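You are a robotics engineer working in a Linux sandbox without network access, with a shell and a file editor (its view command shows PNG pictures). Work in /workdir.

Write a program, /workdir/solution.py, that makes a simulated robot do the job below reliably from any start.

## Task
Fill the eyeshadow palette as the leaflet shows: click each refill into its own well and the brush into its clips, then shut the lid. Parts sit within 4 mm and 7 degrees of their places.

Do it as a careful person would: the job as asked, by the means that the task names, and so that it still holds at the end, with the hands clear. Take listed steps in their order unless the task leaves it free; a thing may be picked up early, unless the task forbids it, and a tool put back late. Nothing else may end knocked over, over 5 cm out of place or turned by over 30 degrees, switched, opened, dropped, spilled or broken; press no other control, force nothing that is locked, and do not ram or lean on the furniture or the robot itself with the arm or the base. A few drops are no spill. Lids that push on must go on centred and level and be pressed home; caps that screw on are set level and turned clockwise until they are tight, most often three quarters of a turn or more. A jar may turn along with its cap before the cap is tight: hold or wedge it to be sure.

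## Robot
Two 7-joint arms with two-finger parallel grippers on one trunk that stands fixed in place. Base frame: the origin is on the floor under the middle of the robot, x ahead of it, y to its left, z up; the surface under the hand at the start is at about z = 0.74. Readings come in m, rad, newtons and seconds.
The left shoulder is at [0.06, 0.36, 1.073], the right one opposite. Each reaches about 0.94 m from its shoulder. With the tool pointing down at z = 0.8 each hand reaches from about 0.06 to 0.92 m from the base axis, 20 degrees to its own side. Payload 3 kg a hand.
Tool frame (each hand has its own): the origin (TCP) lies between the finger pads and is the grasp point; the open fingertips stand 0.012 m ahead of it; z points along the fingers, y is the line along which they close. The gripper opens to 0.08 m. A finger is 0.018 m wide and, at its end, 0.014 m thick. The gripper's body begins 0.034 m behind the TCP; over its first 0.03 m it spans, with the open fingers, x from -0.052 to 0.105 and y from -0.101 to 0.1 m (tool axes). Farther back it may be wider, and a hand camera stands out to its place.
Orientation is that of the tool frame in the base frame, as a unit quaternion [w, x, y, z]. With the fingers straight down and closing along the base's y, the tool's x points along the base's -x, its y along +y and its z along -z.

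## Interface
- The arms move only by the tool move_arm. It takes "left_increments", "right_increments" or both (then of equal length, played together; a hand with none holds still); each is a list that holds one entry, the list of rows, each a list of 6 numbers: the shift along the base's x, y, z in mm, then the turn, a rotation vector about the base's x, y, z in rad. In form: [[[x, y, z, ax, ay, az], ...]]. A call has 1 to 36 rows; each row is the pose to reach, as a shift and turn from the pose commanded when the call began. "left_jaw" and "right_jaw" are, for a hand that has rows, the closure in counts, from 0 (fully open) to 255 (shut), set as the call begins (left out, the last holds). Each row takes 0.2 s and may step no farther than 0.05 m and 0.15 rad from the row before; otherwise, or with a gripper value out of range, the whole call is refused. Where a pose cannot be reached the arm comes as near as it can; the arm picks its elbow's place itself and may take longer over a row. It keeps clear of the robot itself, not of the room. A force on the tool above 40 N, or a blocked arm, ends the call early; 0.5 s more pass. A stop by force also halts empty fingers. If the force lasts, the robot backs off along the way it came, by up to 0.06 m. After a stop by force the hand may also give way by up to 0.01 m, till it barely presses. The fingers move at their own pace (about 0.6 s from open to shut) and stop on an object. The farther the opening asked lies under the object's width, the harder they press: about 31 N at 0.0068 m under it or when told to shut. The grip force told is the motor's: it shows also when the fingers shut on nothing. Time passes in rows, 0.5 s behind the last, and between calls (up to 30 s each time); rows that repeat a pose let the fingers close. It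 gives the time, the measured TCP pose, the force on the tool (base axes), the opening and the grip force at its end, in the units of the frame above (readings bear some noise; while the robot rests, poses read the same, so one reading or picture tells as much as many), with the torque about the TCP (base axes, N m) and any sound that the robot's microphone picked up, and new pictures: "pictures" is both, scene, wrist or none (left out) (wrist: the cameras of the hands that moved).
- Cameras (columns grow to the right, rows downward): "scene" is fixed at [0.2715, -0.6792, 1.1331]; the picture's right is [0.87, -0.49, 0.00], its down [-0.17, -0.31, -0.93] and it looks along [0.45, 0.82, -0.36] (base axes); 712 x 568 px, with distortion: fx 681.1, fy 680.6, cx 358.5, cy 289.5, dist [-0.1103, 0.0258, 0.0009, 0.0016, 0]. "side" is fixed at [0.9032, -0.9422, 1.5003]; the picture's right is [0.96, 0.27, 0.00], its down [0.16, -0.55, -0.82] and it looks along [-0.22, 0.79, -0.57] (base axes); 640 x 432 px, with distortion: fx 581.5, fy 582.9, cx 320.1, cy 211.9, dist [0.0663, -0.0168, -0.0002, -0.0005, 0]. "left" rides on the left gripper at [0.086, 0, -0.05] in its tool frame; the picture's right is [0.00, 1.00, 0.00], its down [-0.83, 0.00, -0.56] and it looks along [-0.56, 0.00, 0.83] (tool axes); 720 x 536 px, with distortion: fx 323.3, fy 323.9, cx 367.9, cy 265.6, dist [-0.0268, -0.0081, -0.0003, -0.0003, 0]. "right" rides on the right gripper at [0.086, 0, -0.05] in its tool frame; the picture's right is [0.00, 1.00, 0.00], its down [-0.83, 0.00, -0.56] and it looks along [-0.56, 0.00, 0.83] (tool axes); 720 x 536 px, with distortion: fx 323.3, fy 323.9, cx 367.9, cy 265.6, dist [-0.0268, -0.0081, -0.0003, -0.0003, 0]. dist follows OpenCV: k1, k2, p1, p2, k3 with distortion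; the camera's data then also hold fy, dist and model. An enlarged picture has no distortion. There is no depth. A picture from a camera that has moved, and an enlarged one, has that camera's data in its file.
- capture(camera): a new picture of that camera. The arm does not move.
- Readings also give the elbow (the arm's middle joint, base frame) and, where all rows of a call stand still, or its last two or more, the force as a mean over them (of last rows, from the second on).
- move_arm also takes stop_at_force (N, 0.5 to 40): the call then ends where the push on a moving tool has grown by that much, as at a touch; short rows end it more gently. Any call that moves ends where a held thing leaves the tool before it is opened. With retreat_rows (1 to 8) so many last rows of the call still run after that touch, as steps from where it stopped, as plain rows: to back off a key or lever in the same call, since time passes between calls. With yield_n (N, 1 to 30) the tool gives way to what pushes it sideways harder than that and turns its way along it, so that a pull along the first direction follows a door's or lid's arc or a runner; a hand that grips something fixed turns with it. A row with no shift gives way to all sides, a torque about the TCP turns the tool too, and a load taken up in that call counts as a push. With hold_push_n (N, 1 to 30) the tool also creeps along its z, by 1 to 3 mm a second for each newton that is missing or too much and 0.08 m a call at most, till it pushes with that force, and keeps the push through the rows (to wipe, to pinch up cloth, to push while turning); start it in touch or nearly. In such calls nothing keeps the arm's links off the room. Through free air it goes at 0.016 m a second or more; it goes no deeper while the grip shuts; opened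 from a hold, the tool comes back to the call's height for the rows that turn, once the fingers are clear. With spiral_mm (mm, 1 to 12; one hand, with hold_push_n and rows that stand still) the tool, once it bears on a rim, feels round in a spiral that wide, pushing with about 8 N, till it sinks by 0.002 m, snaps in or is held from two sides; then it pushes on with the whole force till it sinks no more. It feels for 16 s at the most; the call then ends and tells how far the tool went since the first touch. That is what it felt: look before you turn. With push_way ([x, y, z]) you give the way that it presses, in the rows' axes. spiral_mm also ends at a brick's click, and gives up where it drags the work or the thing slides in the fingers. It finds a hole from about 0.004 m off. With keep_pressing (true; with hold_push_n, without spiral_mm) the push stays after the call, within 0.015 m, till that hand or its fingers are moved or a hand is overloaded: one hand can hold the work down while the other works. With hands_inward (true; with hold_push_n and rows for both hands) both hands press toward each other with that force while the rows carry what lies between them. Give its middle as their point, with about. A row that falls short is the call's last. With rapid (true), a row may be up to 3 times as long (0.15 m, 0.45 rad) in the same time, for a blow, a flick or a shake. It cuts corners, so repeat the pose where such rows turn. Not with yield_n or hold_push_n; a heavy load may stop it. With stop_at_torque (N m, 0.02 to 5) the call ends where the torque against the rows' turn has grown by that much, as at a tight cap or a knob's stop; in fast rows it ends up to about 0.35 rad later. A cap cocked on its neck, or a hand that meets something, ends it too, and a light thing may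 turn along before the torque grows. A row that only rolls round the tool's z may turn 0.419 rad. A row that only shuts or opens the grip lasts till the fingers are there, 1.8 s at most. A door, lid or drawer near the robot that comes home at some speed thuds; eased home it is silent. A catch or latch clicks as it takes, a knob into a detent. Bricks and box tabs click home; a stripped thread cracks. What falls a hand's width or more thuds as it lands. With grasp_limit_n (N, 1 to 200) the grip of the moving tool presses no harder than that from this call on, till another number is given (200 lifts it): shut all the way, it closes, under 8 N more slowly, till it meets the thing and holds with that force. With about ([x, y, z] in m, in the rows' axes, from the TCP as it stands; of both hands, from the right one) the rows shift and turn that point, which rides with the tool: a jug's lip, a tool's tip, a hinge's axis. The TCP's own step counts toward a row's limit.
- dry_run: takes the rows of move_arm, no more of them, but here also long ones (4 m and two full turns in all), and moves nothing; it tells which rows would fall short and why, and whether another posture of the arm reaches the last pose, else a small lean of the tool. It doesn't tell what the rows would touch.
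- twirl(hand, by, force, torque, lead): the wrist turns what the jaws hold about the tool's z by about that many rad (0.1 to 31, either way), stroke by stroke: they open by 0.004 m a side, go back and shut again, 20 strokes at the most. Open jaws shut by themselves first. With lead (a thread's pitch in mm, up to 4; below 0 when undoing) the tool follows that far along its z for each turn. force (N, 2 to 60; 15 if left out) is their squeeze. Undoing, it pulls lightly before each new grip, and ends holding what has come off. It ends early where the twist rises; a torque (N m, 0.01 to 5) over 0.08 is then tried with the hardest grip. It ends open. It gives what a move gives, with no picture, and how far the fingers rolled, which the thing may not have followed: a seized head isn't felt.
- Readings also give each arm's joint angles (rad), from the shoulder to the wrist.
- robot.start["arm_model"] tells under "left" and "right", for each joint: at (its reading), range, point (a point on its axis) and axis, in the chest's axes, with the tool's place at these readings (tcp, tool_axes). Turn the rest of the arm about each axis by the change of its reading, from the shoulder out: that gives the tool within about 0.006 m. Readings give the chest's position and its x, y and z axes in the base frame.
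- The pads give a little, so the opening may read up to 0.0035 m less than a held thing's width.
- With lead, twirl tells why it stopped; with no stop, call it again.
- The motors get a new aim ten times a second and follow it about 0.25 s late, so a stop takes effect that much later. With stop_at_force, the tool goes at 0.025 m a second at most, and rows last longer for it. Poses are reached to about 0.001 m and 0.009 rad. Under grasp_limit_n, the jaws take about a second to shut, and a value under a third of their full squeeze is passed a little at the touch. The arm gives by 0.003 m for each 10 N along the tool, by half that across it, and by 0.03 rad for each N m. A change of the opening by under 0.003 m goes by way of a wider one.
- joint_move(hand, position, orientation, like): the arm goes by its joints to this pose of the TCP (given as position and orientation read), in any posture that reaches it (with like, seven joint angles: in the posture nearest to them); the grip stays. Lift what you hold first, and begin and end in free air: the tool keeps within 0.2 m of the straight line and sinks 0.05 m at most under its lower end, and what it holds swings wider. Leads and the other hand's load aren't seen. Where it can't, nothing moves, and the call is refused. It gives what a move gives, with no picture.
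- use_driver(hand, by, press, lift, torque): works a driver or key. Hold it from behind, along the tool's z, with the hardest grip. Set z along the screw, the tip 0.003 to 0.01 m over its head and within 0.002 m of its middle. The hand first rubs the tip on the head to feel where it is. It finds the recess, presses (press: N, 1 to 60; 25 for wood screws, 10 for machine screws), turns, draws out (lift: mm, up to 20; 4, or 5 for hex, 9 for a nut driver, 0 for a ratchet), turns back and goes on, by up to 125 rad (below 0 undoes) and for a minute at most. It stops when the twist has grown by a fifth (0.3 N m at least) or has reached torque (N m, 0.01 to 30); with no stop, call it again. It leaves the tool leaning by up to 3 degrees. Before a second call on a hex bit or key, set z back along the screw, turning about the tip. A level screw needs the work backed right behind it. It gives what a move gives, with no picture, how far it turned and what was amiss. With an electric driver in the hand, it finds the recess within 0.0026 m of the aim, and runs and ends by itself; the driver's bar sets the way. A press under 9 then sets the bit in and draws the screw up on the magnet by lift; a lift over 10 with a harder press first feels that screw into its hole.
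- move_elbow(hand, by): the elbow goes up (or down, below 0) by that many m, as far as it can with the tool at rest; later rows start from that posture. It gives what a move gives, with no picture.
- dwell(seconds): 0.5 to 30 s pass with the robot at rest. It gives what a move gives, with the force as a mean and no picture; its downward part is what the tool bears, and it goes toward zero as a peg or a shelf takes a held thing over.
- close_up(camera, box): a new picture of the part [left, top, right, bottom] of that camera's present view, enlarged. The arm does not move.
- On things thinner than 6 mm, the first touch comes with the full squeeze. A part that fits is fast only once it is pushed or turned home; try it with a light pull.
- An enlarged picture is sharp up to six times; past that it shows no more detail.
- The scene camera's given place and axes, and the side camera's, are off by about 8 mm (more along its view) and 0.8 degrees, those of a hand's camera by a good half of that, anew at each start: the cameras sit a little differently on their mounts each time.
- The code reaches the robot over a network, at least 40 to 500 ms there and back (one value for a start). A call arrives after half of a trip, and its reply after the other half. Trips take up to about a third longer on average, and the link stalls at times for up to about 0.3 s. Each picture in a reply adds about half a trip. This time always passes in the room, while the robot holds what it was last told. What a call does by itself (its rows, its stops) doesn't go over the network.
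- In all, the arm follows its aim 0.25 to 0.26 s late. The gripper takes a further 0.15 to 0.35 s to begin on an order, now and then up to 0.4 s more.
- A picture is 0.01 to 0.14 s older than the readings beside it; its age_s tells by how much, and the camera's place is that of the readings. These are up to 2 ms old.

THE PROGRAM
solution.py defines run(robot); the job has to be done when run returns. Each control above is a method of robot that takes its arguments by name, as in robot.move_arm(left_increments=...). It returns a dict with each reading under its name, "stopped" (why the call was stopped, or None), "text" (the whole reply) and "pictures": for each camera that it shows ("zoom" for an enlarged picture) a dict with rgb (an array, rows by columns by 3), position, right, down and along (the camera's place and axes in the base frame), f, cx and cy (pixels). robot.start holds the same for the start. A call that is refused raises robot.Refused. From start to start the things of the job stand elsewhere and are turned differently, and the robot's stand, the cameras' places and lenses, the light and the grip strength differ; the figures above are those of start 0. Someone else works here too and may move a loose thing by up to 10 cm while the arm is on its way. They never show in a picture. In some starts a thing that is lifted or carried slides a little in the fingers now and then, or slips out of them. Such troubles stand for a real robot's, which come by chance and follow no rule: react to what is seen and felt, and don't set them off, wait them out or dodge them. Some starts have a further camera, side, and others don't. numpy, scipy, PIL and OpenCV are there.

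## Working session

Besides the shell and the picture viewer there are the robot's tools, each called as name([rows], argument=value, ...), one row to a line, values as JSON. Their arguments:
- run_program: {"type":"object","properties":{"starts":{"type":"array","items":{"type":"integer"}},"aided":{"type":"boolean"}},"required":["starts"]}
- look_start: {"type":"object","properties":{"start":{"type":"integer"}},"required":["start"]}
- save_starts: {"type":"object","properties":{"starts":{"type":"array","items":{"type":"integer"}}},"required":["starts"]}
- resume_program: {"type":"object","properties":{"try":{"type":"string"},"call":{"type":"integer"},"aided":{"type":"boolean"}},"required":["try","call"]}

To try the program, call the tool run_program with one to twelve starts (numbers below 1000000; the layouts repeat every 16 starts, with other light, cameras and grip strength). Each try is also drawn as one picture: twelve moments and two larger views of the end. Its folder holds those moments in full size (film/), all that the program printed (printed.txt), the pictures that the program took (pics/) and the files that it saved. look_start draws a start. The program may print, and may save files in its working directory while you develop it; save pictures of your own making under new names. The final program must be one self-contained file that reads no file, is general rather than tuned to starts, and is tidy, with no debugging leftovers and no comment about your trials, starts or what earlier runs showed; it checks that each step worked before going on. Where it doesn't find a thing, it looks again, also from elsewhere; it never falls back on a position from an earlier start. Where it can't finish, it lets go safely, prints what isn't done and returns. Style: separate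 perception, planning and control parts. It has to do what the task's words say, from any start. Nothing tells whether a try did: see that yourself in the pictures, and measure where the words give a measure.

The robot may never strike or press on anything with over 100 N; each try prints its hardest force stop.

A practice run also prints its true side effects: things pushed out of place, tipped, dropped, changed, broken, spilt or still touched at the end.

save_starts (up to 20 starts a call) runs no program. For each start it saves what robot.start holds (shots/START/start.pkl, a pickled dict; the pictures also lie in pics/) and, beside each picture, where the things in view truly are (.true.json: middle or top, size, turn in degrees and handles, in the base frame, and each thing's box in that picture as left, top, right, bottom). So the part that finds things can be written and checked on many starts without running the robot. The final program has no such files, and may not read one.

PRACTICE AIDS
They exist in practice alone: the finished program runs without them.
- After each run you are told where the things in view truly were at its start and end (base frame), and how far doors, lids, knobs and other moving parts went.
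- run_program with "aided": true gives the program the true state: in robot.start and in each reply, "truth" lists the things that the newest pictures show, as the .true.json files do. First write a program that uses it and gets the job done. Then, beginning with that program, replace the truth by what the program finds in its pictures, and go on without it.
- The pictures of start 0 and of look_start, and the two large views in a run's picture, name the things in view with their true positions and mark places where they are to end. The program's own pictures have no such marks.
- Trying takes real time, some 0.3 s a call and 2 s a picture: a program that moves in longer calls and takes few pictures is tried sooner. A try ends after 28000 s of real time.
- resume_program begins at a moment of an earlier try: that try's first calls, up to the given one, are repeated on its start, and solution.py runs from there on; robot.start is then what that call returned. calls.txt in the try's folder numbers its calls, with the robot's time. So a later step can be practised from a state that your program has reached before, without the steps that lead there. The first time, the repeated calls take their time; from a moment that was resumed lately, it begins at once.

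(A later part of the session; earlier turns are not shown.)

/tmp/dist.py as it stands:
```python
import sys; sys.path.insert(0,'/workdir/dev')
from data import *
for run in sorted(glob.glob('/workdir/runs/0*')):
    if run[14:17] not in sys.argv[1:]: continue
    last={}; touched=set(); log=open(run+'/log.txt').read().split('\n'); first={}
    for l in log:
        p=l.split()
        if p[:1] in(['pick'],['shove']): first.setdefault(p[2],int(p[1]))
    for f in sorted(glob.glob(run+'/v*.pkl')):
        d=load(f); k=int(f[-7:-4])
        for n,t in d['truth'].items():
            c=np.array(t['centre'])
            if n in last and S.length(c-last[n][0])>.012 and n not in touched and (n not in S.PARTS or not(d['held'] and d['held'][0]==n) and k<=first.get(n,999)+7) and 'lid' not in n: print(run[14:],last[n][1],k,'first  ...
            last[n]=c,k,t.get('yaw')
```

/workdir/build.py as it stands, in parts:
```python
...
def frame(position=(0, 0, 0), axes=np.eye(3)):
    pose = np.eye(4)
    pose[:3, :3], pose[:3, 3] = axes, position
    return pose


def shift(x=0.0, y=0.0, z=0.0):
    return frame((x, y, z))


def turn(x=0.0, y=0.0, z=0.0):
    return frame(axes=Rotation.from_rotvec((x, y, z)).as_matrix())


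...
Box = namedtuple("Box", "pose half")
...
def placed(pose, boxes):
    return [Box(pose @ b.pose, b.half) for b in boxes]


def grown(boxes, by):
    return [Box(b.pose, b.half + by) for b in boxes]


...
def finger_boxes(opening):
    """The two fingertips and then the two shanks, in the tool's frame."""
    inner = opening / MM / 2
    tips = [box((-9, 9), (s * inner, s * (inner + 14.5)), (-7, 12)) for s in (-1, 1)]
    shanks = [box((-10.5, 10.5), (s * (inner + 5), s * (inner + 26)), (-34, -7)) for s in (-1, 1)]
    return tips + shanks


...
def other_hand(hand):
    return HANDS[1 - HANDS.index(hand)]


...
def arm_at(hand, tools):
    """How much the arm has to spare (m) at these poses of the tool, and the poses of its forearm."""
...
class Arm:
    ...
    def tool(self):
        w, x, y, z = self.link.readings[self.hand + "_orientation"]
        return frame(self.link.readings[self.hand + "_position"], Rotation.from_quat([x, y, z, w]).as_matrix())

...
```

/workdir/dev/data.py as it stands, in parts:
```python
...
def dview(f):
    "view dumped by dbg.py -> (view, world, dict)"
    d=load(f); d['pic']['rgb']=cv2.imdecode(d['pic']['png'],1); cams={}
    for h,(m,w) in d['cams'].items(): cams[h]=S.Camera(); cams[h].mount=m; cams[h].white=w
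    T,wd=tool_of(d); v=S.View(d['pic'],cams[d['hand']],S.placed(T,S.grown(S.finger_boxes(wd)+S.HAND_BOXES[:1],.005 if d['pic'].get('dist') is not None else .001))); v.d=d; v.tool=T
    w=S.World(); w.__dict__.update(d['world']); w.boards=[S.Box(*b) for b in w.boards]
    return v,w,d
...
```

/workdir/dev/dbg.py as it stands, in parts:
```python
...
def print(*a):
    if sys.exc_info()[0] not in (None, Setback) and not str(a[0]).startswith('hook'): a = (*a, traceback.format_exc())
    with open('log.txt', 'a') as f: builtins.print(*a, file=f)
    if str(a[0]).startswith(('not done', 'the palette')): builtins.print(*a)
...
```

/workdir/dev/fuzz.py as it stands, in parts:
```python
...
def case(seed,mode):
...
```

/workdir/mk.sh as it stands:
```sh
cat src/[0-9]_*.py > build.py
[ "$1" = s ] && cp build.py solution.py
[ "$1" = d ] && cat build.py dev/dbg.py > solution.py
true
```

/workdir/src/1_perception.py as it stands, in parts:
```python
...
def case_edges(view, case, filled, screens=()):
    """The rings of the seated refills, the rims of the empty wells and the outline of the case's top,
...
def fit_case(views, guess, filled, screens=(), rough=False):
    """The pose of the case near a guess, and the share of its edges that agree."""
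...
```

```bash
cd /workdir; cat /tmp/t10.py; cat dev/lg.sh; grep -h "shove" runs/024*/log.txt | cut -c1-250; ls runs | tail -20
```

```text
import sys; sys.path.insert(0,'/workdir/dev')
from data import *
for s in sorted(DIRS):
    w=world_for(s); w.wall=.58; o=f'{s} '
    for h in S.HANDS:
        st=S.plan_calibration(w,h); e=S.unit(S.eyes_at(np.array(st))-S.origin(w.case)); ok=sum(S.plan_path(h,a,b,.08,w.obstacles()) is not None for a,b in zip([S.PARKED[h]]+st,st+[S.PARKED[h]]))
        o+=f'{h[0]}{len(st)}/{ok} sv{np.linalg.svd(e-e.mean(0))[1][:2].round(2)} '
    sw=S.plan_swings(w); pu=S.plan_pushes(w,S.LID_OPEN); pr=S.plan_pushes(w,S.LID_RAISED); w.seated=list(S.PARTS); w.loose={}
    f=lambda x,op,ww:' '.join(f"{k.hand[0]}{k.cost:.2f}{'' if S.plan_path(k.hand,S.PARKED[k.hand],k.entry,op,ww.obstacles()) is not None else '!'}" for k in x[:3])
    print(o,'swing',f(sw,.016,w),'| push',f(pu,0,w),'| raised',f(pr,0,w.with_lid(S.LID_RAISED)))
# sh dev/lg.sh RUNPREFIX : setbacks and outcome of each try
for d in runs/$1*; do echo "== $d $(grep -c '^done' $d/log.txt) done; $(tail -1 $d/printed.txt | cut -c1-120)"; grep -n -E "^setback|Traceback|Error|note|blocked" $d/log.txt | cut -c1-150 | head -${2:-12}; done
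 shove 259 orange [481.6 240.1 755.9] tilt 89.5 yaw 55 0.0 left [ 0.5   0.25  0.78  0.   -0.    0.  ] [-0.02 -0.01  0.  ] False
  shoved to 264 [461.3 227.8 755.9] tilt 89.5 yaw 55
 shove 78 purple [601.5  -1.  755.7] tilt 89.9 yaw -108 0.0 left [ 0.59 -0.03  0.78  0.   -0.    0.  ] [0.01 0.02 0.  ] False
  shoved to 84 [614.6  19.3 755.7] tilt 89.9 yaw -108
 shove 191 orange [759.2 145.6 750.6] tilt 20.3 yaw 131 4.6613127348542065 left [ 0.77  0.16  0.77 -0.52 -0.35  2.09] [0.02 0.03 0.  ] True
  shoved to 200 [770.9 161.3 750.6] tilt 20.3 yaw 131
 shove 205 orange [759.8 144.3 751.5] tilt 20.3 yaw 42 2.4612627934476574 left [ 0.77  0.16  0.78 -0.52 -0.35  2.09] [0.04 0.07 0.  ] True
  shoved to 214 [769.4 161.8 751.5] tilt 20.3 yaw 42
 shove 219 orange [764.3 144.8 746.1] tilt 0.4 yaw 51 3.890523109137402 left [ 0.77  0.15  0.77 -0.52 -0.52  2.36] [0.05 0.06 0.  ] True
  shoved to 232 [814.9 206.7 746.1] tilt 0.4 yaw 51
 shove 184 brown [540.6 181.1 754.9] tilt 90.2 yaw 163 0.0 left [ 0.55  0.21  0.78  0.   -0.    0.  ] [-0.01 -0.02 -0.  ] False
  shoved to 189 [530.  160.8 754.9] tilt 90.2 yaw 163
 shove 310 brush [ 679.5 -115.   745.3] tilt 1.1 yaw 2 1.4104750491501465 right [ 0.69 -0.11  0.76  0.   -0.    2.09] [0.04 0.   0.  ] True
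  shoved to 317 [ 719.5 -114.1  745.3] tilt 1.1 yaw 2
 shove 322 brush [ 697.7 -114.8  744.8] tilt 0.8 yaw 2 1.3945845043804885 right [ 0.7  -0.11  0.76  0.   -0.    2.36] [0.04 0.   0.  ] True
  shoved to 329 [ 736.5 -114.2  744.8] tilt 0.8 yaw 2
 shove 118 cream [484.5 241.1 756.6] tilt 90.0 yaw -63 0.0 left [ 0.46  0.23  0.78  0.   -0.   -0.  ] [0.02 0.01 0.  ] False
  shoved to 124 [505.6 252.9 756.6] tilt 90.0 yaw -63
 shove 185 brown [914.2 400.1 746.1] tilt 0.2 yaw -3 2.299773747701613 left [ 0.91  0.4   0.77 -0.52 -0.52  2.36] [-0.12  0.05  0.  ] True
  shoved to 199 [789.8 454.1 746.1] tilt 0.2 yaw -3
021_start26
021_start27
021_start28
022_start35
023_start49
023_start50
023_start51
023_start53
023_start55
023_start56
023_start57
023_start58
023_start61
023_start63
024_start21
024_start22
024_start25
024_start26
024_start28
024_start51
```

```bash
cd /workdir; grep -A4 -h "shoved to" runs/024*/log.txt | grep -v twist | cut -c1-200 | head -60; OMP_NUM_THREADS=1 timeout 550 python3 /tmp/t10.py
```

```text
  shoved to 264 [461.3 227.8 755.9] tilt 89.5 yaw 55
 examine 266 orange 1 [466.4 230.6 745.6] tilt 0.3 yaw 119 [0.464, 0.231, 0.747]
 pick 266 orange left grip[ 0.   0.  14.8] p-0.0 [ 0.47  0.23  0.76  0.    0.   -1.06] 0.42
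  held w 0.0312 [465.5 229.9 747.1] tilt 0.3 yaw 119
  aim 277 grip[ 0.2  0.5 14.5] p-0.1 miss [-1.41  1.7  21.47] [ 0.4 -0.1  0.5] drop 5.3
--
  shoved to 84 [614.6  19.3 755.7] tilt 89.9 yaw -108
 examine 86 purple 1 [612.4  16.6 746.1] tilt 0.4 yaw -30 [0.611, 0.017, 0.747]
 pick 86 purple right grip[ 0.  0. 10.] p-0.0 [ 0.61  0.02  0.76 -0.01 -0.   -0.53] 0.19
  held w 0.0311 [611.8  16.4 746.2] tilt 0.5 yaw -30
--
  shoved to 200 [770.9 161.3 750.6] tilt 20.3 yaw 131
 examine 205 orange 1 [759.8 144.3 751.5] tilt 20.3 yaw 42 [0.76, 0.144, 0.751]
 shove 205 orange [759.8 144.3 751.5] tilt 20.3 yaw 42 2.4612627934476574 left [ 0.77  0.16  0.78 -0.52 -0.35  2.09] [0.04 0.07 0.  ] True
  press True 0.7752 [-0.1, -0.3, 0.0]
  dragged [37.43 70.7   0.    0.    0.    0.  ] [ 782.6   174.    766.6  -520.18 -350.48 2098.61] [-0.1, 0.1, -0.7] t: 484.7 left_position: [0.7826, 0.174, 0.7666] left_orientation: [0.136, 0.825, -0.
  shoved to 214 [769.4 161.8 751.5] tilt 20.3 yaw 42
 examine 219 orange 1 [764.3 144.8 746.1] tilt 0.4 yaw 51 [0.763, 0.146, 0.747]
 shove 219 orange [764.3 144.8 746.1] tilt 0.4 yaw 51 3.890523109137402 left [ 0.77  0.15  0.77 -0.52 -0.52  2.36] [0.05 0.06 0.  ] True
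  press True 0.7689 [-0.5, 0.9, 0.4]
--
  shoved to 232 [814.9 206.7 746.1] tilt 0.4 yaw 51
 examine 235 orange 1 [813.1 208.3 745.5] tilt 0.4 yaw 50 [0.812, 0.208, 0.747]
 pick 235 orange left grip[-3.6  0.  17.7] p32.0 [ 0.81  0.21  0.76 -0.36 -0.44  2.45] 1.49
  held w 0.0312 [811.4 207.4 745.5] tilt 0.5 yaw 50
setback: the case is no longer where it was
--
  shoved to 189 [530.  160.8 754.9] tilt 90.2 yaw 163
 examine 191 brown 1 [531.6 163.7 746.5] tilt 0.0 yaw -29 [0.531, 0.164, 0.747]
 pick 191 brown left grip[ 0.   0.  14.8] p-0.0 [ 0.53  0.16  0.76  0.    0.   -0.51] 0.38
  held w 0.0307 [531.4 163.9 746.8] tilt 0.4 yaw -29
  aim 199 grip[-0.2  0.  13.6] p-0.3 miss [ 0.48  0.54 17.5 ] [ 1.   0.2 -0.3] drop 6.3
--
  shoved to 317 [ 719.5 -114.1  745.3] tilt 1.1 yaw 2
 examine 322 brush 1 [ 697.7 -114.8  744.8] tilt 0.8 yaw 2 [0.697, -0.116, 0.745]
 shove 322 brush [ 697.7 -114.8  744.8] tilt 0.8 yaw 2 1.3945845043804885 right [ 0.7  -0.11  0.76  0.   -0.    2.36] [0.04 0.   0.  ] True
  press True 0.763 [-0.6, 0.7, -0.2]
  dragged [39.97  1.55  0.    0.    0.    0.  ] [ 742.5  -114.    763.     -1.08    2.61 2355.7 ] [-2.8, -0.7, 4.4] t: 696.0 left_position: [0.3594, 0.4202, 1.0525] left_orientation: [0.002, 0.001, 1.
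  shoved to 329 [ 736.5 -114.2  744.8] tilt 0.8 yaw 2
 examine 334 brush 1 [ 713.  -113.4  744.5] tilt 1.2 yaw 3 [0.713, -0.114, 0.745]
 pick 334 brush right grip[ 0.3  0.  10.1] p8.0 [ 0.71 -0.11  0.75 -0.01  0.12  0.04] 0.89
  held w 0.0098 [ 713.2 -113.4  744.4] tilt 0.1 yaw 3
 lay 341 1
--
  shoved to 124 [505.6 252.9 756.6] tilt 90.0 yaw -63
 examine 126 cream 1 [500.5 250.7 747.3] tilt 0.5 yaw 120 [0.5, 0.251, 0.747]
 pick 126 cream left grip[ 0.   0.  14.8] p-0.0 [ 0.5   0.25  0.76  0.   -0.01 -1.06] 0.39
  held w 0.031 [500.2 250.8 747.8] tilt 0.7 yaw 119
  aim 135 grip[ 1.4 -0.1 14.8] p-1.2 miss [-0.7  -0.84 19.61] [0.1 0.7 0.5] drop 5.3
--
  shoved to 199 [789.8 454.1 746.1] tilt 0.2 yaw -3
 examine 202 brown 1 [789.4 453.8 747. ] tilt 0.1 yaw -3 [0.789, 0.453, 0.747]
 pick 202 brown left grip[ 0.   0.  14.8] p-0.0 [0.79 0.45 0.76 0.   0.   1.52] 0.39
  held w 0.0309 [789.4 453.4 747. ] tilt 0.2 yaw -3
  aim 210 grip[-0.6 -0.5 14. ] p0.0 miss [ 0.01 -1.73 19.99] [-0.3 -0.5  0.5] drop 6.3
16 l6/7 sv[0.99 0.74] r6/7 sv[1.09 0.96]  swing l0.09 l0.09 l0.09 | push l0.00 l0.00 r0.00 | raised l0.00 l0.00 r0.00
17 l6/7 sv[1.   0.66] r6/7 sv[0.99 0.74]  swing l0.09 r0.09 r0.09 | push  | raised r0.00 r0.00 r0.10
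18 l6/7 sv[1.05 0.96] r6/7 sv[1.   0.66]  swing l0.09 l0.09 l0.09 | push l0.00 l0.00 l0.15 | raised l0.00 l0.00 l0.10
19 l6/7 sv[1.05 0.96] r6/7 sv[1.11 0.57]  swing l0.09 r0.09 r0.09 | push l0.00 l0.00 l0.15 | raised l0.00 l0.00 l0.10
20 l6/7 sv[1.   0.66] r6/7 sv[1.11 0.57]  swing l0.09 l0.09 l0.09 | push l0.00 r0.03 l0.15 | raised l0.00 r0.03 l0.10
21 l6/7 sv[1.11 0.57] r6/7 sv[1.12 0.82]  swing l0.09 l0.09 r0.11 | push  | raised r0.00 r0.00 r0.10
22 l6/7 sv[1.05 0.96] r6/7 sv[1.06 0.62]  swing l0.09 l0.09 l0.09 | push l0.00 l0.00 r0.00 | raised l0.00 l0.00 r0.00
23 l6/7 sv[1.05 0.96] r6/7 sv[1.11 0.57]  swing l0.09 l0.09 r0.09 | push l0.00 l0.15 l0.15 | raised l0.00 r0.01 l0.10
24 l6/7 sv[0.99 0.74] r5/6 sv[0.76 0.54]  swing l0.37 l0.37 | push l0.00 l0.00 l0.15 | raised l0.00 l0.00 l0.10
25 l6/7 sv[1.11 0.57] r6/7 sv[1.11 0.57]  swing r0.09 l0.24 l0.50 | push  | raised l0.29 l0.29 l0.32
26 l6/7 sv[0.99 0.74] r6/7 sv[1.12 0.82]  swing l0.09 l0.09 r0.09 | push  | raised l0.00 l0.00 r0.00
27 l6/7 sv[1.05 0.96] r6/7 sv[1.05 0.96]  swing l0.09 l0.09 l0.09 | push l0.00 r0.00 l0.15 | raised l0.00 r0.00 l0.10
28 l6/7 sv[1.1  0.97] r5/6 sv[0.87 0.38]  swing l0.09 l0.09 l0.09 | push l0.00 l0.15 l0.15 | raised l0.00 l0.10 l0.10
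29 l6/7 sv[1.11 0.57] r6/7 sv[1.   0.66]  swing l0.09 l0.09 r0.09 | push r0.00 r0.15 r0.15 | raised r0.00 r0.10 r0.10
30 l6/7 sv[1.05 0.96] r6/7 sv[0.99 0.74]  swing l0.09 l0.09 l0.09 | push l0.00 r0.00 l0.15 | raised l0.00 r0.00 l0.04
31 l6/7 sv[1.   0.66] r6/7 sv[1.23 0.48]  swing r0.09 r0.09 r0.09 | push l0.00 l0.15 l0.15 | raised l0.00 l0.10 l0.10
```

```bash
cd /workdir; sh mk.sh d; python3 -c "import ast;ast.parse(open('solution.py').read())"
```

```text
(no output)
```

run_program(starts=[26,48,52,54,59,60,62,19], aided=true)

```text
start 26: the program ran to its end; ended at 554 s after 281 calls; force stops 0; side effects: none; picture: runs/025_start26/film.png
truly, at the start (base frame, m): palette case middle [0.63, -0.009, 0.751], turned -88.0 degrees; cream eyeshadow refill middle [0.601, 0.294, 0.747], turned -93.0 degrees; pink eyeshadow refill middle [0.575, -0.255, 0.747], turned 125.0 degrees; purple eyeshadow refill middle [0.592, 0.2, 0.752], turned 71.0 degrees; orange eyeshadow refill middle [0.767, 0.294, 0.755], turned -169.0 degrees; brown eyeshadow refill middle [0.704, 0.323, 0.752], turned -41.0 degrees; teal eyeshadow refill middle [0.768, -0.191, 0.747], turned 100.0 degrees; eyeshadow brush middle [0.679, -0.116, 0.745], turned -178.0 degrees; brush board middle [0.673, -0.265, 0.75], turned -90.0 degrees; refill board middle [0.685, 0.209, 0.744], turned -104.0 degrees; palette lid middle [0.738, -0.006, 0.797], turned to 125.0 degrees (shut 0.0, open 125.0); palette leaflet middle [0.902, -0.065, 0.873], turned -89.0 degrees
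truly, at the end (base frame, m): palette case middle [0.63, -0.007, 0.751], turned -89.0 degrees; cream eyeshadow refill middle [0.662, 0.037, 0.756], turned -89.0 degrees; pink eyeshadow refill middle [0.663, -0.007, 0.756], turned 92.0 degrees; purple eyeshadow refill middle [0.664, -0.05, 0.756], turned 91.0 degrees; orange eyeshadow refill middle [0.614, 0.036, 0.756], turned -178.0 degrees; brown eyeshadow refill middle [0.615, -0.008, 0.756], turned 1.0 degrees; teal eyeshadow refill middle [0.616, -0.052, 0.756], turned 91.0 degrees; eyeshadow brush middle [0.585, -0.008, 0.761], turned -89.0 degrees
truly, parts that move: palette lid turns from 0 (shut) to 125 (open) degrees: 125 at the start, -0 to 125 on the way, -0 at the end
the palette is filled and shut

start 48: the program ran to its end; ended at 676 s after 304 calls; force stops 0; side effects: none; picture: runs/025_start48/film.png
truly, at the start (base frame, m): palette case middle [0.621, -0.036, 0.751], turned 126.0 degrees; cream eyeshadow refill middle [0.626, 0.088, 0.747], turned -5.0 degrees; pink eyeshadow refill middle [0.807, -0.014, 0.747], turned 12.0 degrees; purple eyeshadow refill middle [0.782, 0.054, 0.747], turned -84.0 degrees; orange eyeshadow refill middle [0.757, 0.114, 0.747], turned -42.0 degrees; brown eyeshadow refill middle [0.731, 0.217, 0.752], turned -86.0 degrees; teal eyeshadow refill middle [0.745, -0.242, 0.756], turned -48.0 degrees; eyeshadow brush middle [0.673, -0.238, 0.754], turned -46.0 degrees; refill board middle [0.637, 0.234, 0.744], turned -119.0 degrees; palette lid middle [0.534, -0.1, 0.797], turned to 125.0 degrees (shut 0.0, open 125.0); brush board middle [0.67, -0.301, 0.75], turned -119.0 degrees
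truly, at the end (base frame, m): palette case middle [0.621, -0.036, 0.751], turned 126.0 degrees; cream eyeshadow refill middle [0.62, -0.091, 0.756], turned 126.0 degrees; pink eyeshadow refill middle [0.594, -0.056, 0.756], turned -144.0 degrees; purple eyeshadow refill middle [0.568, -0.02, 0.756], turned 126.0 degrees; orange eyeshadow refill middle [0.659, -0.063, 0.756], turned -54.0 degrees; brown eyeshadow refill middle [0.633, -0.027, 0.756], turned -54.0 degrees; teal eyeshadow refill middle [0.607, 0.008, 0.756], turned 36.0 degrees; eyeshadow brush middle [0.657, -0.01, 0.761], turned -54.0 degrees
truly, parts that move: palette lid turns from 0 (shut) to 125 (open) degrees: 125 at the start, -0 to 125 on the way, -0 at the end
the palette is filled and shut

start 52: the program ran to its end; ended at 551 s after 260 calls; force stops 0; side effects: none; picture: runs/025_start52/film.png
truly, at the start (base frame, m): palette case middle [0.679, 0.031, 0.751], turned 162.0 degrees; cream eyeshadow refill middle [0.773, 0.362, 0.752], turned 11.0 degrees; pink eyeshadow refill middle [0.551, -0.173, 0.747], turned -173.0 degrees; purple eyeshadow refill middle [0.511, 0.18, 0.747], turned -18.0 degrees; orange eyeshadow refill middle [0.516, 0.309, 0.747], turned -153.0 degrees; brown eyeshadow refill middle [0.648, 0.193, 0.756], turned -120.0 degrees; teal eyeshadow refill middle [0.73, -0.295, 0.756], turned 121.0 degrees; eyeshadow brush middle [0.772, -0.186, 0.745], turned 100.0 degrees; refill board middle [0.689, 0.251, 0.744], turned -94.0 degrees; palette lid middle [0.645, -0.071, 0.797], turned to 125.0 degrees (shut 0.0, open 125.0); brush board middle [0.674, -0.212, 0.75], turned -94.0 degrees
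truly, at the end (base frame, m): palette case middle [0.679, 0.031, 0.751], turned 162.0 degrees; cream eyeshadow refill middle [0.71, -0.014, 0.756], turned -18.0 degrees; pink eyeshadow refill middle [0.668, 0.0, 0.756], turned 72.0 degrees; purple eyeshadow refill middle [0.627, 0.014, 0.756], turned -18.0 degrees; orange eyeshadow refill middle [0.725, 0.032, 0.756], turned -108.0 degrees; brown eyeshadow refill middle [0.683, 0.046, 0.756], turned -108.0 degrees; teal eyeshadow refill middle [0.641, 0.059, 0.756], turned 162.0 degrees; eyeshadow brush middle [0.693, 0.074, 0.761], turned -18.0 degrees
truly, parts that move: palette lid turns from 0 (shut) to 125 (open) degrees: 125 at the start, -0 to 125 on the way, -0 at the end; pink gift box right lid wing turns from 90 (shut) to 0 (open) degrees: 0 at the start, 0 to 0 on the way, 0 at the end
the palette is filled and shut

start 54: the program ran to its end; ended at 471 s after 229 calls; force stops 0; side effects: none; picture: runs/025_start54/film.png
truly, at the start (base frame, m): palette case middle [0.626, 0.08, 0.751], turned 103.0 degrees; cream eyeshadow refill middle [0.732, 0.277, 0.756], turned -36.0 degrees; pink eyeshadow refill middle [0.635, -0.244, 0.756], turned -96.0 degrees; purple eyeshadow refill middle [0.74, 0.039, 0.747], turned 178.0 degrees; orange eyeshadow refill middle [0.7, 0.212, 0.756], turned -34.0 degrees; brown eyeshadow refill middle [0.615, 0.259, 0.756], turned 100.0 degrees; teal eyeshadow refill middle [0.735, -0.114, 0.747], turned 89.0 degrees; eyeshadow brush middle [0.714, -0.044, 0.745], turned 9.0 degrees; brush board middle [0.585, -0.198, 0.75], turned -72.0 degrees; refill board middle [0.672, 0.306, 0.744], turned -84.0 degrees; palette lid middle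 [0.521, 0.056, 0.797], turned to 125.0 degrees (shut 0.0, open 125.0); palette leaflet middle [0.918, 0.063, 0.873], turned -90.0 degrees
truly, at the end (base frame, m): palette case middle [0.626, 0.08, 0.751], turned 103.0 degrees; cream eyeshadow refill middle [0.604, 0.03, 0.756], turned -77.0 degrees; pink eyeshadow refill middle [0.594, 0.073, 0.756], turned -78.0 degrees; purple eyeshadow refill middle [0.584, 0.116, 0.756], turned -167.0 degrees; orange eyeshadow refill middle [0.65, 0.041, 0.756], turned -77.0 degrees; brown eyeshadow refill middle [0.641, 0.084, 0.756], turned 103.0 degrees; teal eyeshadow refill middle [0.631, 0.126, 0.756], turned 103.0 degrees; eyeshadow brush middle [0.67, 0.09, 0.761], turned -78.0 degrees; brush board middle [0.585, -0.198, 0.75], turned -72.0 degrees
truly, parts that move: palette lid turns from 0 (shut) to 125 (open) degrees: 125 at the start, -0 to 125 on the way, -0 at the end
the palette is filled and shut

start 59: the program ran to its end; ended at 527 s after 245 calls; force stops 0; side effects: none; picture: runs/025_start59/film.png
truly, at the start (base frame, m): palette case middle [0.547, 0.043, 0.751], turned 168.0 degrees; cream eyeshadow refill middle [0.73, 0.17, 0.747], turned -100.0 degrees; pink eyeshadow refill middle [0.668, 0.093, 0.747], turned -121.0 degrees; purple eyeshadow refill middle [0.715, 0.39, 0.756], turned -166.0 degrees; orange eyeshadow refill middle [0.656, 0.229, 0.756], turned 87.0 degrees; brown eyeshadow refill middle [0.489, 0.23, 0.747], turned -10.0 degrees; teal eyeshadow refill middle [0.606, -0.256, 0.754], turned 129.0 degrees; eyeshadow brush middle [0.74, -0.037, 0.746], turned 161.0 degrees; palette lid middle [0.525, -0.062, 0.797], turned to 125.0 degrees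 (shut 0.0, open 125.0); brush board middle [0.687, -0.208, 0.75], turned -89.0 degrees; refill board middle [0.689, 0.318, 0.744], turned -86.0 degrees
truly, at the end (base frame, m): palette case middle [0.547, 0.043, 0.751], turned 168.0 degrees; cream eyeshadow refill middle [0.584, 0.001, 0.756], turned 168.0 degrees; pink eyeshadow refill middle [0.541, 0.011, 0.756], turned -102.0 degrees; purple eyeshadow refill middle [0.498, 0.02, 0.756], turned 168.0 degrees; orange eyeshadow refill middle [0.594, 0.048, 0.756], turned 78.0 degrees; brown eyeshadow refill middle [0.551, 0.058, 0.756], turned -12.0 degrees; teal eyeshadow refill middle [0.507, 0.067, 0.756], turned 168.0 degrees; eyeshadow brush middle [0.557, 0.087, 0.761], turned 168.0 degrees
truly, parts that move: palette lid turns from 0 (shut) to 125 (open) degrees: 125 at the start, -0 to 125 on the way, -0 at the end
the palette is filled and shut

start 60: the program ran to its end; ended at 547 s after 269 calls; force stops 0; side effects: none; picture: runs/025_start60/film.png
truly, at the start (base frame, m): palette case middle [0.628, 0.199, 0.751], turned -159.0 degrees; cream eyeshadow refill middle [0.697, 0.368, 0.756], turned 124.0 degrees; pink eyeshadow refill middle [0.646, -0.088, 0.756], turned -139.0 degrees; purple eyeshadow refill middle [0.778, 0.488, 0.752], turned -82.0 degrees; orange eyeshadow refill middle [0.563, 0.073, 0.747], turned -75.0 degrees; brown eyeshadow refill middle [0.482, 0.333, 0.747], turned 72.0 degrees; teal eyeshadow refill middle [0.736, -0.096, 0.756], turned 65.0 degrees; eyeshadow brush middle [0.548, -0.148, 0.748], turned 34.0 degrees; brush board middle [0.662, -0.081, 0.75], turned -71.0 degrees; palette lid middle [0.666, 0.099, 0.797],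 turned to 125.0 degrees (shut 0.0, open 125.0); refill board middle [0.681, 0.423, 0.744], turned -97.0 degrees; palette leaflet middle [0.894, 0.211, 0.873], turned -94.0 degrees
truly, at the end (base frame, m): palette case middle [0.628, 0.199, 0.751], turned -159.0 degrees; cream eyeshadow refill middle [0.68, 0.184, 0.756], turned 111.0 degrees; pink eyeshadow refill middle [0.639, 0.168, 0.756], turned 111.0 degrees; purple eyeshadow refill middle [0.598, 0.152, 0.756], turned -159.0 degrees; orange eyeshadow refill middle [0.663, 0.229, 0.756], turned 21.0 degrees; brown eyeshadow refill middle [0.622, 0.213, 0.756], turned 111.0 degrees; teal eyeshadow refill middle [0.581, 0.197, 0.756], turned 111.0 degrees; eyeshadow brush middle [0.611, 0.241, 0.761], turned 21.0 degrees; palette lid middle [0.627, 0.199, 0.767], turned to -0.0 degrees (shut 0.0, open 125.0)
truly, parts that move: palette lid turns from 0 (shut) to 125 (open) degrees: 125 at the start, -0 to 125 on the way, -0 at the end
the palette is filled and shut

start 62: the program ran to its end; ended at 491 s after 246 calls; force stops 0; side effects: none; picture: runs/025_start62/film.png
truly, at the start (base frame, m): palette case middle [0.569, 0.096, 0.751], turned 154.0 degrees; cream eyeshadow refill middle [0.569, 0.408, 0.747], turned 117.0 degrees; pink eyeshadow refill middle [0.845, -0.227, 0.747], turned 80.0 degrees; purple eyeshadow refill middle [0.723, 0.074, 0.747], turned -35.0 degrees; orange eyeshadow refill middle [0.751, 0.156, 0.747], turned 81.0 degrees; brown eyeshadow refill middle [0.786, 0.249, 0.747], turned 8.0 degrees; teal eyeshadow refill middle [0.748, -0.22, 0.747], turned 151.0 degrees; eyeshadow brush middle [0.791, 0.072, 0.745], turned -90.0 degrees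; palette lid middle [0.521, 0.0, 0.797], turned to 125.0 degrees (shut 0.0, open 125.0); brush board middle [0.611, -0.175, 0.75], turned -83.0 degrees; refill board middle [0.673, 0.305, 0.744], turned -90.0 degrees
truly, at the end (base frame, m): palette case middle [0.568, 0.096, 0.751], turned 154.0 degrees; cream eyeshadow refill middle [0.593, 0.047, 0.756], turned 154.0 degrees; pink eyeshadow refill middle [0.554, 0.066, 0.756], turned -117.0 degrees; purple eyeshadow refill middle [0.514, 0.086, 0.756], turned -26.0 degrees; orange eyeshadow refill middle [0.615, 0.09, 0.756], turned 64.0 degrees; brown eyeshadow refill middle [0.575, 0.109, 0.756], turned -27.0 degrees; teal eyeshadow refill middle [0.536, 0.129, 0.756], turned 154.0 degrees; eyeshadow brush middle [0.588, 0.136, 0.761], turned -26.0 degrees
truly, parts that move: palette lid turns from 0 (shut) to 125 (open) degrees: 125 at the start, -0 to 125 on the way, -0 at the end
the palette is filled and shut

start 19: the program ran to its end; ended at 816 s after 365 calls; force stops 0; side effects: none; picture: runs/025_start19/film.png
truly, at the start (base frame, m): palette case middle [0.603, 0.156, 0.751], turned -91.0 degrees; cream eyeshadow refill middle [0.568, 0.272, 0.747], turned 159.0 degrees; pink eyeshadow refill middle [0.826, -0.161, 0.747], turned -101.0 degrees; purple eyeshadow refill middle [0.657, 0.537, 0.747], turned -17.0 degrees; orange eyeshadow refill middle [0.657, 0.28, 0.747], turned -116.0 degrees; brown eyeshadow refill middle [0.913, 0.4, 0.747], turned -93.0 degrees; teal eyeshadow refill middle [0.664, -0.057, 0.756], turned -88.0 degrees; eyeshadow brush middle [0.73, 0.074, 0.745], turned 178.0 degrees; palette lid middle [0.711, 0.154, 0.797],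 turned to 125.0 degrees (shut 0.0, open 125.0); refill board middle [0.673, 0.405, 0.744], turned -90.0 degrees; brush board middle [0.661, -0.044, 0.75], turned -99.0 degrees
truly, at the end (base frame, m): palette case middle [0.603, 0.157, 0.751], turned -91.0 degrees; cream eyeshadow refill middle [0.636, 0.201, 0.756], turned 179.0 degrees; pink eyeshadow refill middle [0.636, 0.157, 0.756], turned 179.0 degrees; purple eyeshadow refill middle [0.635, 0.113, 0.756], turned -91.0 degrees; orange eyeshadow refill middle [0.588, 0.201, 0.756], turned -91.0 degrees; brown eyeshadow refill middle [0.588, 0.157, 0.756], turned -91.0 degrees; teal eyeshadow refill middle [0.587, 0.113, 0.756], turned -91.0 degrees; eyeshadow brush middle [0.558, 0.158, 0.761], turned -91.0 degrees; refill board middle [0.673, 0.405, 0.744], turned -90.0 degrees
truly, parts that move: palette lid turns from 0 (shut) to 125 (open) degrees: 125 at the start, -0 to 125 on the way, -0 at the end
the palette is filled and shut
```

```bash
cd /workdir; for d in runs/025*; do echo "== $d"; grep watch $d/log.txt | awk '{printf "%s/%s%s  ", $3, $4, ($5=="True"?"!!":"")}'; echo; done; sh dev/lg.sh 025; python3 /tmp/dist.py 025; grep -c twist runs/025*/log.txt; grep -h -E "UNWIND|untwisted" runs/025*/log.txt | head
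```

```text
== runs/025_start19
209/0.98  213/0.83  190/0.85  157/0.9  182/0.72  184/0.65  164/0.62  192/0.61  192/0.61  246/0.67  188/0.62  189/0.6  
== runs/025_start26
210/1.0  17/1.0  202/0.87  202/0.68  202/0.61  192/0.81  185/0.56  186/0.61  192/0.64  23/1.0  207/0.46  
== runs/025_start48
213/0.96  206/0.94  37/0.97  129/0.93  209/0.95  195/0.79  201/0.74  201/0.84  201/0.85  201/0.9  75/0.73  
== runs/025_start52
213/0.96  0/0.0  0/0.0  195/0.84  192/0.82  190/0.71  197/0.59  192/0.77  133/0.41  
== runs/025_start54
214/0.97  214/0.85  207/0.8  215/0.79  191/0.65  181/0.67  165/0.68  161/0.71  
== runs/025_start59
214/0.99  205/0.83  196/0.8  195/0.86  5/0.33  201/0.63  218/0.72  79/0.35  
== runs/025_start60
212/0.96  130/0.81  217/0.91  172/0.88  224/0.79  150/0.79  6/0.08  0/0.0  134/0.74  
== runs/025_start62
211/0.99  214/0.88  191/0.93  223/0.88  189/0.8  196/0.67  204/0.54  108/0.89  
== runs/025_start19 9 done; the palette is filled and shut
93:setback: no free path for the left hand
== runs/025_start26 9 done; the palette is filled and shut
21:setback: the left arm was stopped: stopped in row 13 (left hand): the held thing left the tool; the commanded pose is now the measured one
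46:setback: the left arm was stopped: stopped in row 18 (left hand): the held thing left the tool; the commanded pose is now the measured one
== runs/025_start48 9 done; the palette is filled and shut
36:setback: the right arm was stopped: stopped in row 12 (right hand): the held thing left the tool; the commanded pose is now the measured one
79:setback: the right arm was stopped: stopped in row 10 (right hand): the held thing left the tool; the commanded pose is now the measured one
85:setback: the right arm was stopped: stopped in row 9 (right hand): the held thing left the tool; the commanded pose is now the measured one
== runs/025_start52 9 done; the palette is filled and shut
26:setback: the left arm was stopped: stopped in row 9 (left hand): the held thing left the tool; the commanded pose is now the measured one
== runs/025_start54 9 done; the palette is filled and shut
== runs/025_start59 9 done; the palette is filled and shut
== runs/025_start60 9 done; the palette is filled and shut
24:setback: the pink is no longer where it was
== runs/025_start62 9 done; the palette is filled and shut
025_start60 80 88 first pick 84 pink [ 0.646 -0.088  0.756] [ 0.687 -0.127  0.756] -139.0 -145.0 t 173.2
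runs/025_start19/log.txt:4
runs/025_start26/log.txt:19
runs/025_start48/log.txt:5
runs/025_start52/log.txt:4
runs/025_start54/log.txt:5
runs/025_start59/log.txt:13
runs/025_start60/log.txt:4
runs/025_start62/log.txt:6
   untwisted right [-0.05 -0.87 -0.15  2.83  0.08  0.99 -1.1 ]
   untwisted left [-0.05 -0.87 -0.15  2.83  0.08  1.   -1.1 ]
   untwisted right [-0.05 -0.87 -0.15  2.84  0.08  0.99 -1.1 ]
   untwisted right [-0.05 -0.86 -0.15  2.83  0.07  1.   -1.09]
   untwisted right [-0.05 -0.87 -0.15  2.83  0.07  0.99 -1.1 ]
   untwisted right [-0.05 -0.87 -0.15  2.83  0.08  1.   -1.1 ]
   untwisted right [-0.05 -0.87 -0.15  2.83  0.08  1.   -1.1 ]
   untwisted right [-0.04 -0.87 -0.17  2.83  0.07  0.99 -1.1 ]
   untwisted right [-0.05 -0.87 -0.15  2.83  0.08  1.   -1.1 ]
   untwisted right [-0.05 -0.87 -0.15  2.84  0.07  0.99 -1.09]
```

```bash
cd /workdir; sed -n 1,200p dev/data.py | grep -n -A22 "def dview"; cat > /tmp/w1.py <<'E'
import sys,glob,re; sys.path.insert(0,'/workdir/dev')
from data import *
rng=np.random.default_rng(0)
pos=[];neg=[]
for d in sorted(glob.glob('/workdir/runs/025*')):
    for l in open(d+'/log.txt'):
        if not l.startswith('  watch'): continue
        n=int(l.split()[1]); f=f'{d}/v{n:03d}.pkl'
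        v,w,D=dview(f)
        busy=S.other_hand(D['hand']); r=D['reading']
        q=r[busy+'_orientation']; tool=S.frame(r[busy+'_position'],S.Rotation.from_quat([*q[1:],q[0]]).as_matrix())
        scr=S.grown(S.placed(tool,S.finger_boxes(r[busy+'_grip_width'])+S.HAND_BOXES)+[S.Box(S.arm_at(busy,tool[None])[1][0],S.FOREARM_HALF)],.005)
        def score(case):
            shown=sum(len(e.points) for e in S.case_edges(v,case,w.seated,scr))
            return shown,S.fit_case([v],case,w.seated,scr)[1]
        p=score(w.case); pos.append((*p,len(w.seated)))
        for k in range(4):
            a=rng.uniform(0,6.28); r_=rng.uniform(.02,.09)
            c=S.shift(r_*np.cos(a),r_*np.sin(a))@w.case@S.turn(z=rng.normal()*.12)
            neg.append((*score(c),len(w.seated)))
pos=np.array(pos);neg=np.array(neg)
for k in range(8):
    p=pos[(pos[:,2]==k)&(pos[:,0]>40),1]; n=neg[(neg[:,2]==k)&(neg[:,0]>40),1]
    print(k,len(p),np.percentile(p,[0,25,50]).round(2),len(n),np.percentile(n,[50,90,100]).round(2))
E
OMP_NUM_THREADS=1 timeout 550 python3 /tmp/w1.py
```

```text
68:def dview(f):
69-    "view dumped by dbg.py -> (view, world, dict)"
70-    d=load(f); d['pic']['rgb']=cv2.imdecode(d['pic']['png'],1); cams={}
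71-    for h,(m,w) in d['cams'].items(): cams[h]=S.Camera(); cams[h].mount=m; cams[h].white=w
72-    T,wd=tool_of(d); v=S.View(d['pic'],cams[d['hand']],S.placed(T,S.grown(S.finger_boxes(wd)+S.HAND_BOXES[:1],.005 if d['pic'].get('dist') is not None else .001))); v.d=d; v.tool=T
73-    w=S.World(); w.__dict__.update(d['world']); w.boards=[S.Box(*b) for b in w.boards]
74-    return v,w,d
75-def show(run,ns,cols=3,scale=.7,gain=1.4):
76-    ims=[]
77-    for n in ns:
78-        v,w,d=dview(f'/workdir/runs/{run}/v{n:03d}.pkl'); im=draw(v,[],None,scale,gain); cv2.putText(im,str(n),(3,16),0,.55,(0,255,255),1); ims.append(im)
79-    tile(ims,cols)
80-if __name__=='__main__': show(sys.argv[1],list(map(int,sys.argv[2:])),3 if len(sys.argv)<9 else 4,.7 if len(sys.argv)<9 else .55)
0 8 [0.96 0.96 0.97] 33 [0.09 0.18 0.47]
1 8 [0.81 0.83 0.86] 32 [0.09 0.24 0.46]
2 9 [0.61 0.8  0.84] 38 [0.08 0.14 0.27]
3 8 [0.79 0.81 0.84] 32 [0.07 0.16 0.35]
4 7 [0.56 0.68 0.72] 29 [0.06 0.12 0.2 ]
5 7 [0.59 0.62 0.65] 28 [0.04 0.08 0.14]
6 13 [0.54 0.62 0.67] 52 [0.03 0.07 0.19]
7 8 [0.35 0.45 0.66] 32 [0.03 0.07 0.12]
```

```bash
cd /workdir; sed -n 78,112p runs/025_start19/log.txt | cut -c1-220; grep twist runs/025_start26/log.txt | cut -c1-200 | head -20;  grep twist runs/025_start59/log.txt | cut -c1-200
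```

```text
  held w 0.0309 [581.7 263.  747.1] tilt 0.7 yaw -26
  aim 232 grip[ 1.8 -0.4 13.8] p-0.5 miss [-1.52 -2.11 19.5 ] [-0.1  0.6 -0.1] drop 6.3
  aim 235 grip[ 1.6 -0.5 13.7] p-0.4 miss [0.47 0.23 0.14] [ 0.  -0.2 -0.2] drop 6.3
  before press [ 0.49 -1.26  0.64] 0.2
   call 241 move_arm stopped in row 9 (left hand): F; the commanded p ['heard: snap']
  press True 0.7753 [0.4, 0.2, 0.6]
done: putting in the orange
  watch 245 164 0.62 False
 stroke 246 left 0.09 [ 0.65  0.09  0.85 -0.02 -0.88 -3.16] [ 0.71  0.09  0.83 -0.01 -0.18 -3.16]
  swept 247 [  715.8     85.2    833.7    -13.59  -174.13 -3159.66] [-0.5, -0.3, 1.1] 0.0161 0.2
  swept 249 [  651.7     87.8    848.7    -16.15  -877.98 -3154.85] [-0.5, -1.8, -0.8] 0.0022 12.1
 pick 251 brush left grip[41.4  7.3  9. ] p-0.0 [ 0.77  0.07  0.75 -0.   -0.01  0.13] 1.82
  watch 258 192 0.61 False
  held w 0.0095 [730.8  74.  744.4] tilt 2.4 yaw 178
 lay 263 1
setback: no free path for the left hand
 lay 263 7
 examine 283 brush 1 [727.9  69.1 745.8] tilt 0.2 yaw 2 [0.728, 0.069, 0.745]
 pick 283 brush left grip[-11.   0.   9.] p-0.0 [ 0.74  0.07  0.75  0.   -0.   -3.1 ] 1.17
  watch 292 192 0.61 False
  held w 0.0099 [727.5  69.6 745.8] tilt 0.1 yaw 2
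 lay 297 1
   met [-1.2  -0.6   1.23  3.99 -4.01 -6.  ] [0.0, -0.7, 0.0] [-0.02, 0.01, -0.02]
 examine 309 brush 1 [449.3 120.2 746.4] tilt 0.4 yaw 180 [0.449, 0.12, 0.745]
  watch 315 246 0.67 False
 stroke 316 right 0.09 [ 0.65  0.09  0.85 -0.02 -0.88  3.13] [ 0.71  0.09  0.83 -0.01 -0.18  3.13]
   twist 317 arm right [ 0.22  1.14  0.67  1.11 -0.85  1.   -2.15] [0.71 0.09 0.83] [ 0.35 -0.24  1.14]
  swept 317 [ 714.3    86.5   833.1    -5.09 -180.2  3129.54] [-0.1, -0.3, 1.2] 0.0161 0.1
  swept 318 [ 652.9    86.1   849.    -17.05 -882.39 3121.68] [0.1, 0.1, 0.4] 0.0161 0.1
 pick 320 brush left grip[0. 0. 9.] p-0.0 [ 0.45  0.12  0.76  0.   -0.01 -3.14] 0.57
   untwisted right [-0.05 -0.87 -0.15  2.83  0.08  0.99 -1.1 ]
  watch 328 188 0.62 False
  held w 0.0096 [449.3 120.3 746.4] tilt 0.3 yaw -180
  aim 336 grip[ 2.2 -0.7  9.3] p-0.7 miss [-1.19  0.09 19.65] [-0.3  0.7  0. ] drop 6.0
  aim 339 grip[2.9 0.3 9.5] p-1.0 miss [-1.92  0.44  0.67] [-0.  -0.   0.1] drop 5.5
   twist 13 arm right [ 0.43  0.45  0.08  2.28 -0.33  0.02  0.26] [ 0.57 -0.04  0.85] [ 0.25 -0.27  1.32]
   twist 28 arm left [ 0.65  0.46 -0.04  2.26  0.24  0.03 -0.2 ] [0.57 0.03 0.85] [0.23 0.23 1.32]
   twist 59 arm left [ 0.34  0.49 -0.05  2.4  -0.08 -0.1   0.03] [0.58 0.2  0.79] [0.27 0.29 1.31]
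   twist 62 arm left [ 0.32  0.55 -0.04  2.38 -0.08 -0.13  0.03] [0.59 0.2  0.78] [0.28 0.29 1.3 ]
   twist 63 arm left [ 0.34  0.6  -0.05  2.35 -0.07 -0.16  0.03] [0.59 0.2  0.76] [0.29 0.28 1.29]
   twist 64 arm left [ 0.33  0.6  -0.05  2.35 -0.07 -0.16  0.03] [0.59 0.2  0.76] [0.29 0.28 1.29]
   twist 65 arm left [ 0.33  0.49 -0.05  2.41 -0.07 -0.11  0.03] [0.58 0.2  0.8 ] [0.27 0.29 1.31]
   untwisted left [-0.05 -0.87 -0.15  2.83  0.08  1.   -1.1 ]
   twist 257 arm left [-1.43 -0.65  1.88  2.47 -0.6  -0.27 -1.01] [0.56 0.08 0.92] [0.11 0.13 1.31]
   twist 258 elbow left [-1.65 -0.49  2.39  2.42  0.88 -0.29 -2.4 ] [0.56 0.08 0.92] [0.13 0.16 1.32]
   twist 259 arm left [-1.49 -1.41  2.1   1.77  0.85 -0.04 -2.5 ] [ 0.65 -0.08  0.84] [0.1  0.03 1.09]
   twist 260 elbow left [-1.72 -1.06  2.2   1.69 -1.34  0.12 -0.72] [ 0.65 -0.08  0.84] [0.17 0.07 1.19]
   twist 262 arm left [-1.81 -1.07  2.24  1.61 -1.29  0.12 -0.81] [ 0.68 -0.08  0.84] [0.19 0.08 1.18]
   twist 265 arm left [-1.61 -1.33  2.09  1.76  0.15 -0.08 -1.94] [ 0.68 -0.07  0.85] [0.14 0.05 1.11]
   twist 266 arm left [-1.61 -1.33  2.09  1.76  0.15 -0.08 -1.94] [ 0.68 -0.07  0.85] [0.14 0.05 1.11]
   twist 267 arm left [-1.52 -1.32  2.08  1.85  0.16 -0.1  -1.91] [ 0.65 -0.08  0.84] [0.12 0.04 1.11]
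   twist 268 arm left [-1.49 -0.56  2.11  2.5   0.21 -0.26 -1.75] [0.56 0.08 0.92] [0.11 0.15 1.32]
   twist 269 elbow left [-1.77 -0.46  2.54  2.36  1.12 -0.33 -2.66] [0.56 0.08 0.92] [0.15 0.17 1.32]
   twist 270 arm left [-0.62 -0.68  1.08  2.77  1.19  0.48 -2.16] [0.47 0.24 1.  ] [-0.03  0.2   1.34]
   untwisted right [-0.05 -0.87 -0.15  2.83  0.08  1.   -1.1 ]
   twist 15 arm left [ 0.49  0.27  0.    2.55 -0.45 -0.09  0.36] [0.49 0.07 0.86] [0.21 0.28 1.36]
   twist 30 arm left [ 0.33 -0.97 -0.51  2.82 -0.3   1.03 -0.79] [0.38 0.4  1.08] [-0.13  0.47  1.31]
   twist 32 arm right [ 0.17  0.06  0.45  2.68 -0.33  0.01  0.26] [ 0.44 -0.06  0.91] [ 0.15 -0.31  1.38]
   twist 35 arm right [ 0.31  1.09  0.53  1.   -0.43  1.47 -0.99] [0.64 0.05 0.84] [ 0.35 -0.22  1.16]
   twist 135 arm right [ 0.41  0.5  -0.16  2.42  0.17 -0.13 -0.6 ] [ 0.59 -0.26  0.8 ] [ 0.27 -0.29  1.31]
   twist 138 arm right [ 0.39  0.54 -0.14  2.39  0.17 -0.14 -0.6 ] [ 0.6  -0.26  0.78] [ 0.28 -0.28  1.3 ]
   twist 139 arm right [ 0.37  0.6  -0.12  2.37  0.16 -0.19 -0.59] [ 0.6  -0.26  0.77] [ 0.29 -0.28  1.29]
   twist 140 arm right [ 0.37  0.6  -0.12  2.37  0.16 -0.19 -0.59] [ 0.6  -0.26  0.77] [ 0.29 -0.28  1.29]
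   twist 141 arm right [ 0.41  0.5  -0.17  2.42  0.17 -0.13 -0.59] [ 0.6  -0.26  0.8 ] [ 0.27 -0.28  1.31]
   twist 186 arm right [ 1.06 -0.74 -0.63  2.63 -0.46  1.06  0.44] [ 0.41 -0.22  1.08] [ 0.02 -0.53  1.35]
   twist 188 arm right [ 0.46 -1.04 -0.63  2.81 -0.45  1.08 -0.67] [ 0.38 -0.4   1.08] [-0.13 -0.51  1.29]
   twist 234 arm right [ 0.36 -0.99 -0.53  2.82 -0.34  1.04 -0.76] [ 0.38 -0.4   1.08] [-0.13 -0.48  1.3 ]
```

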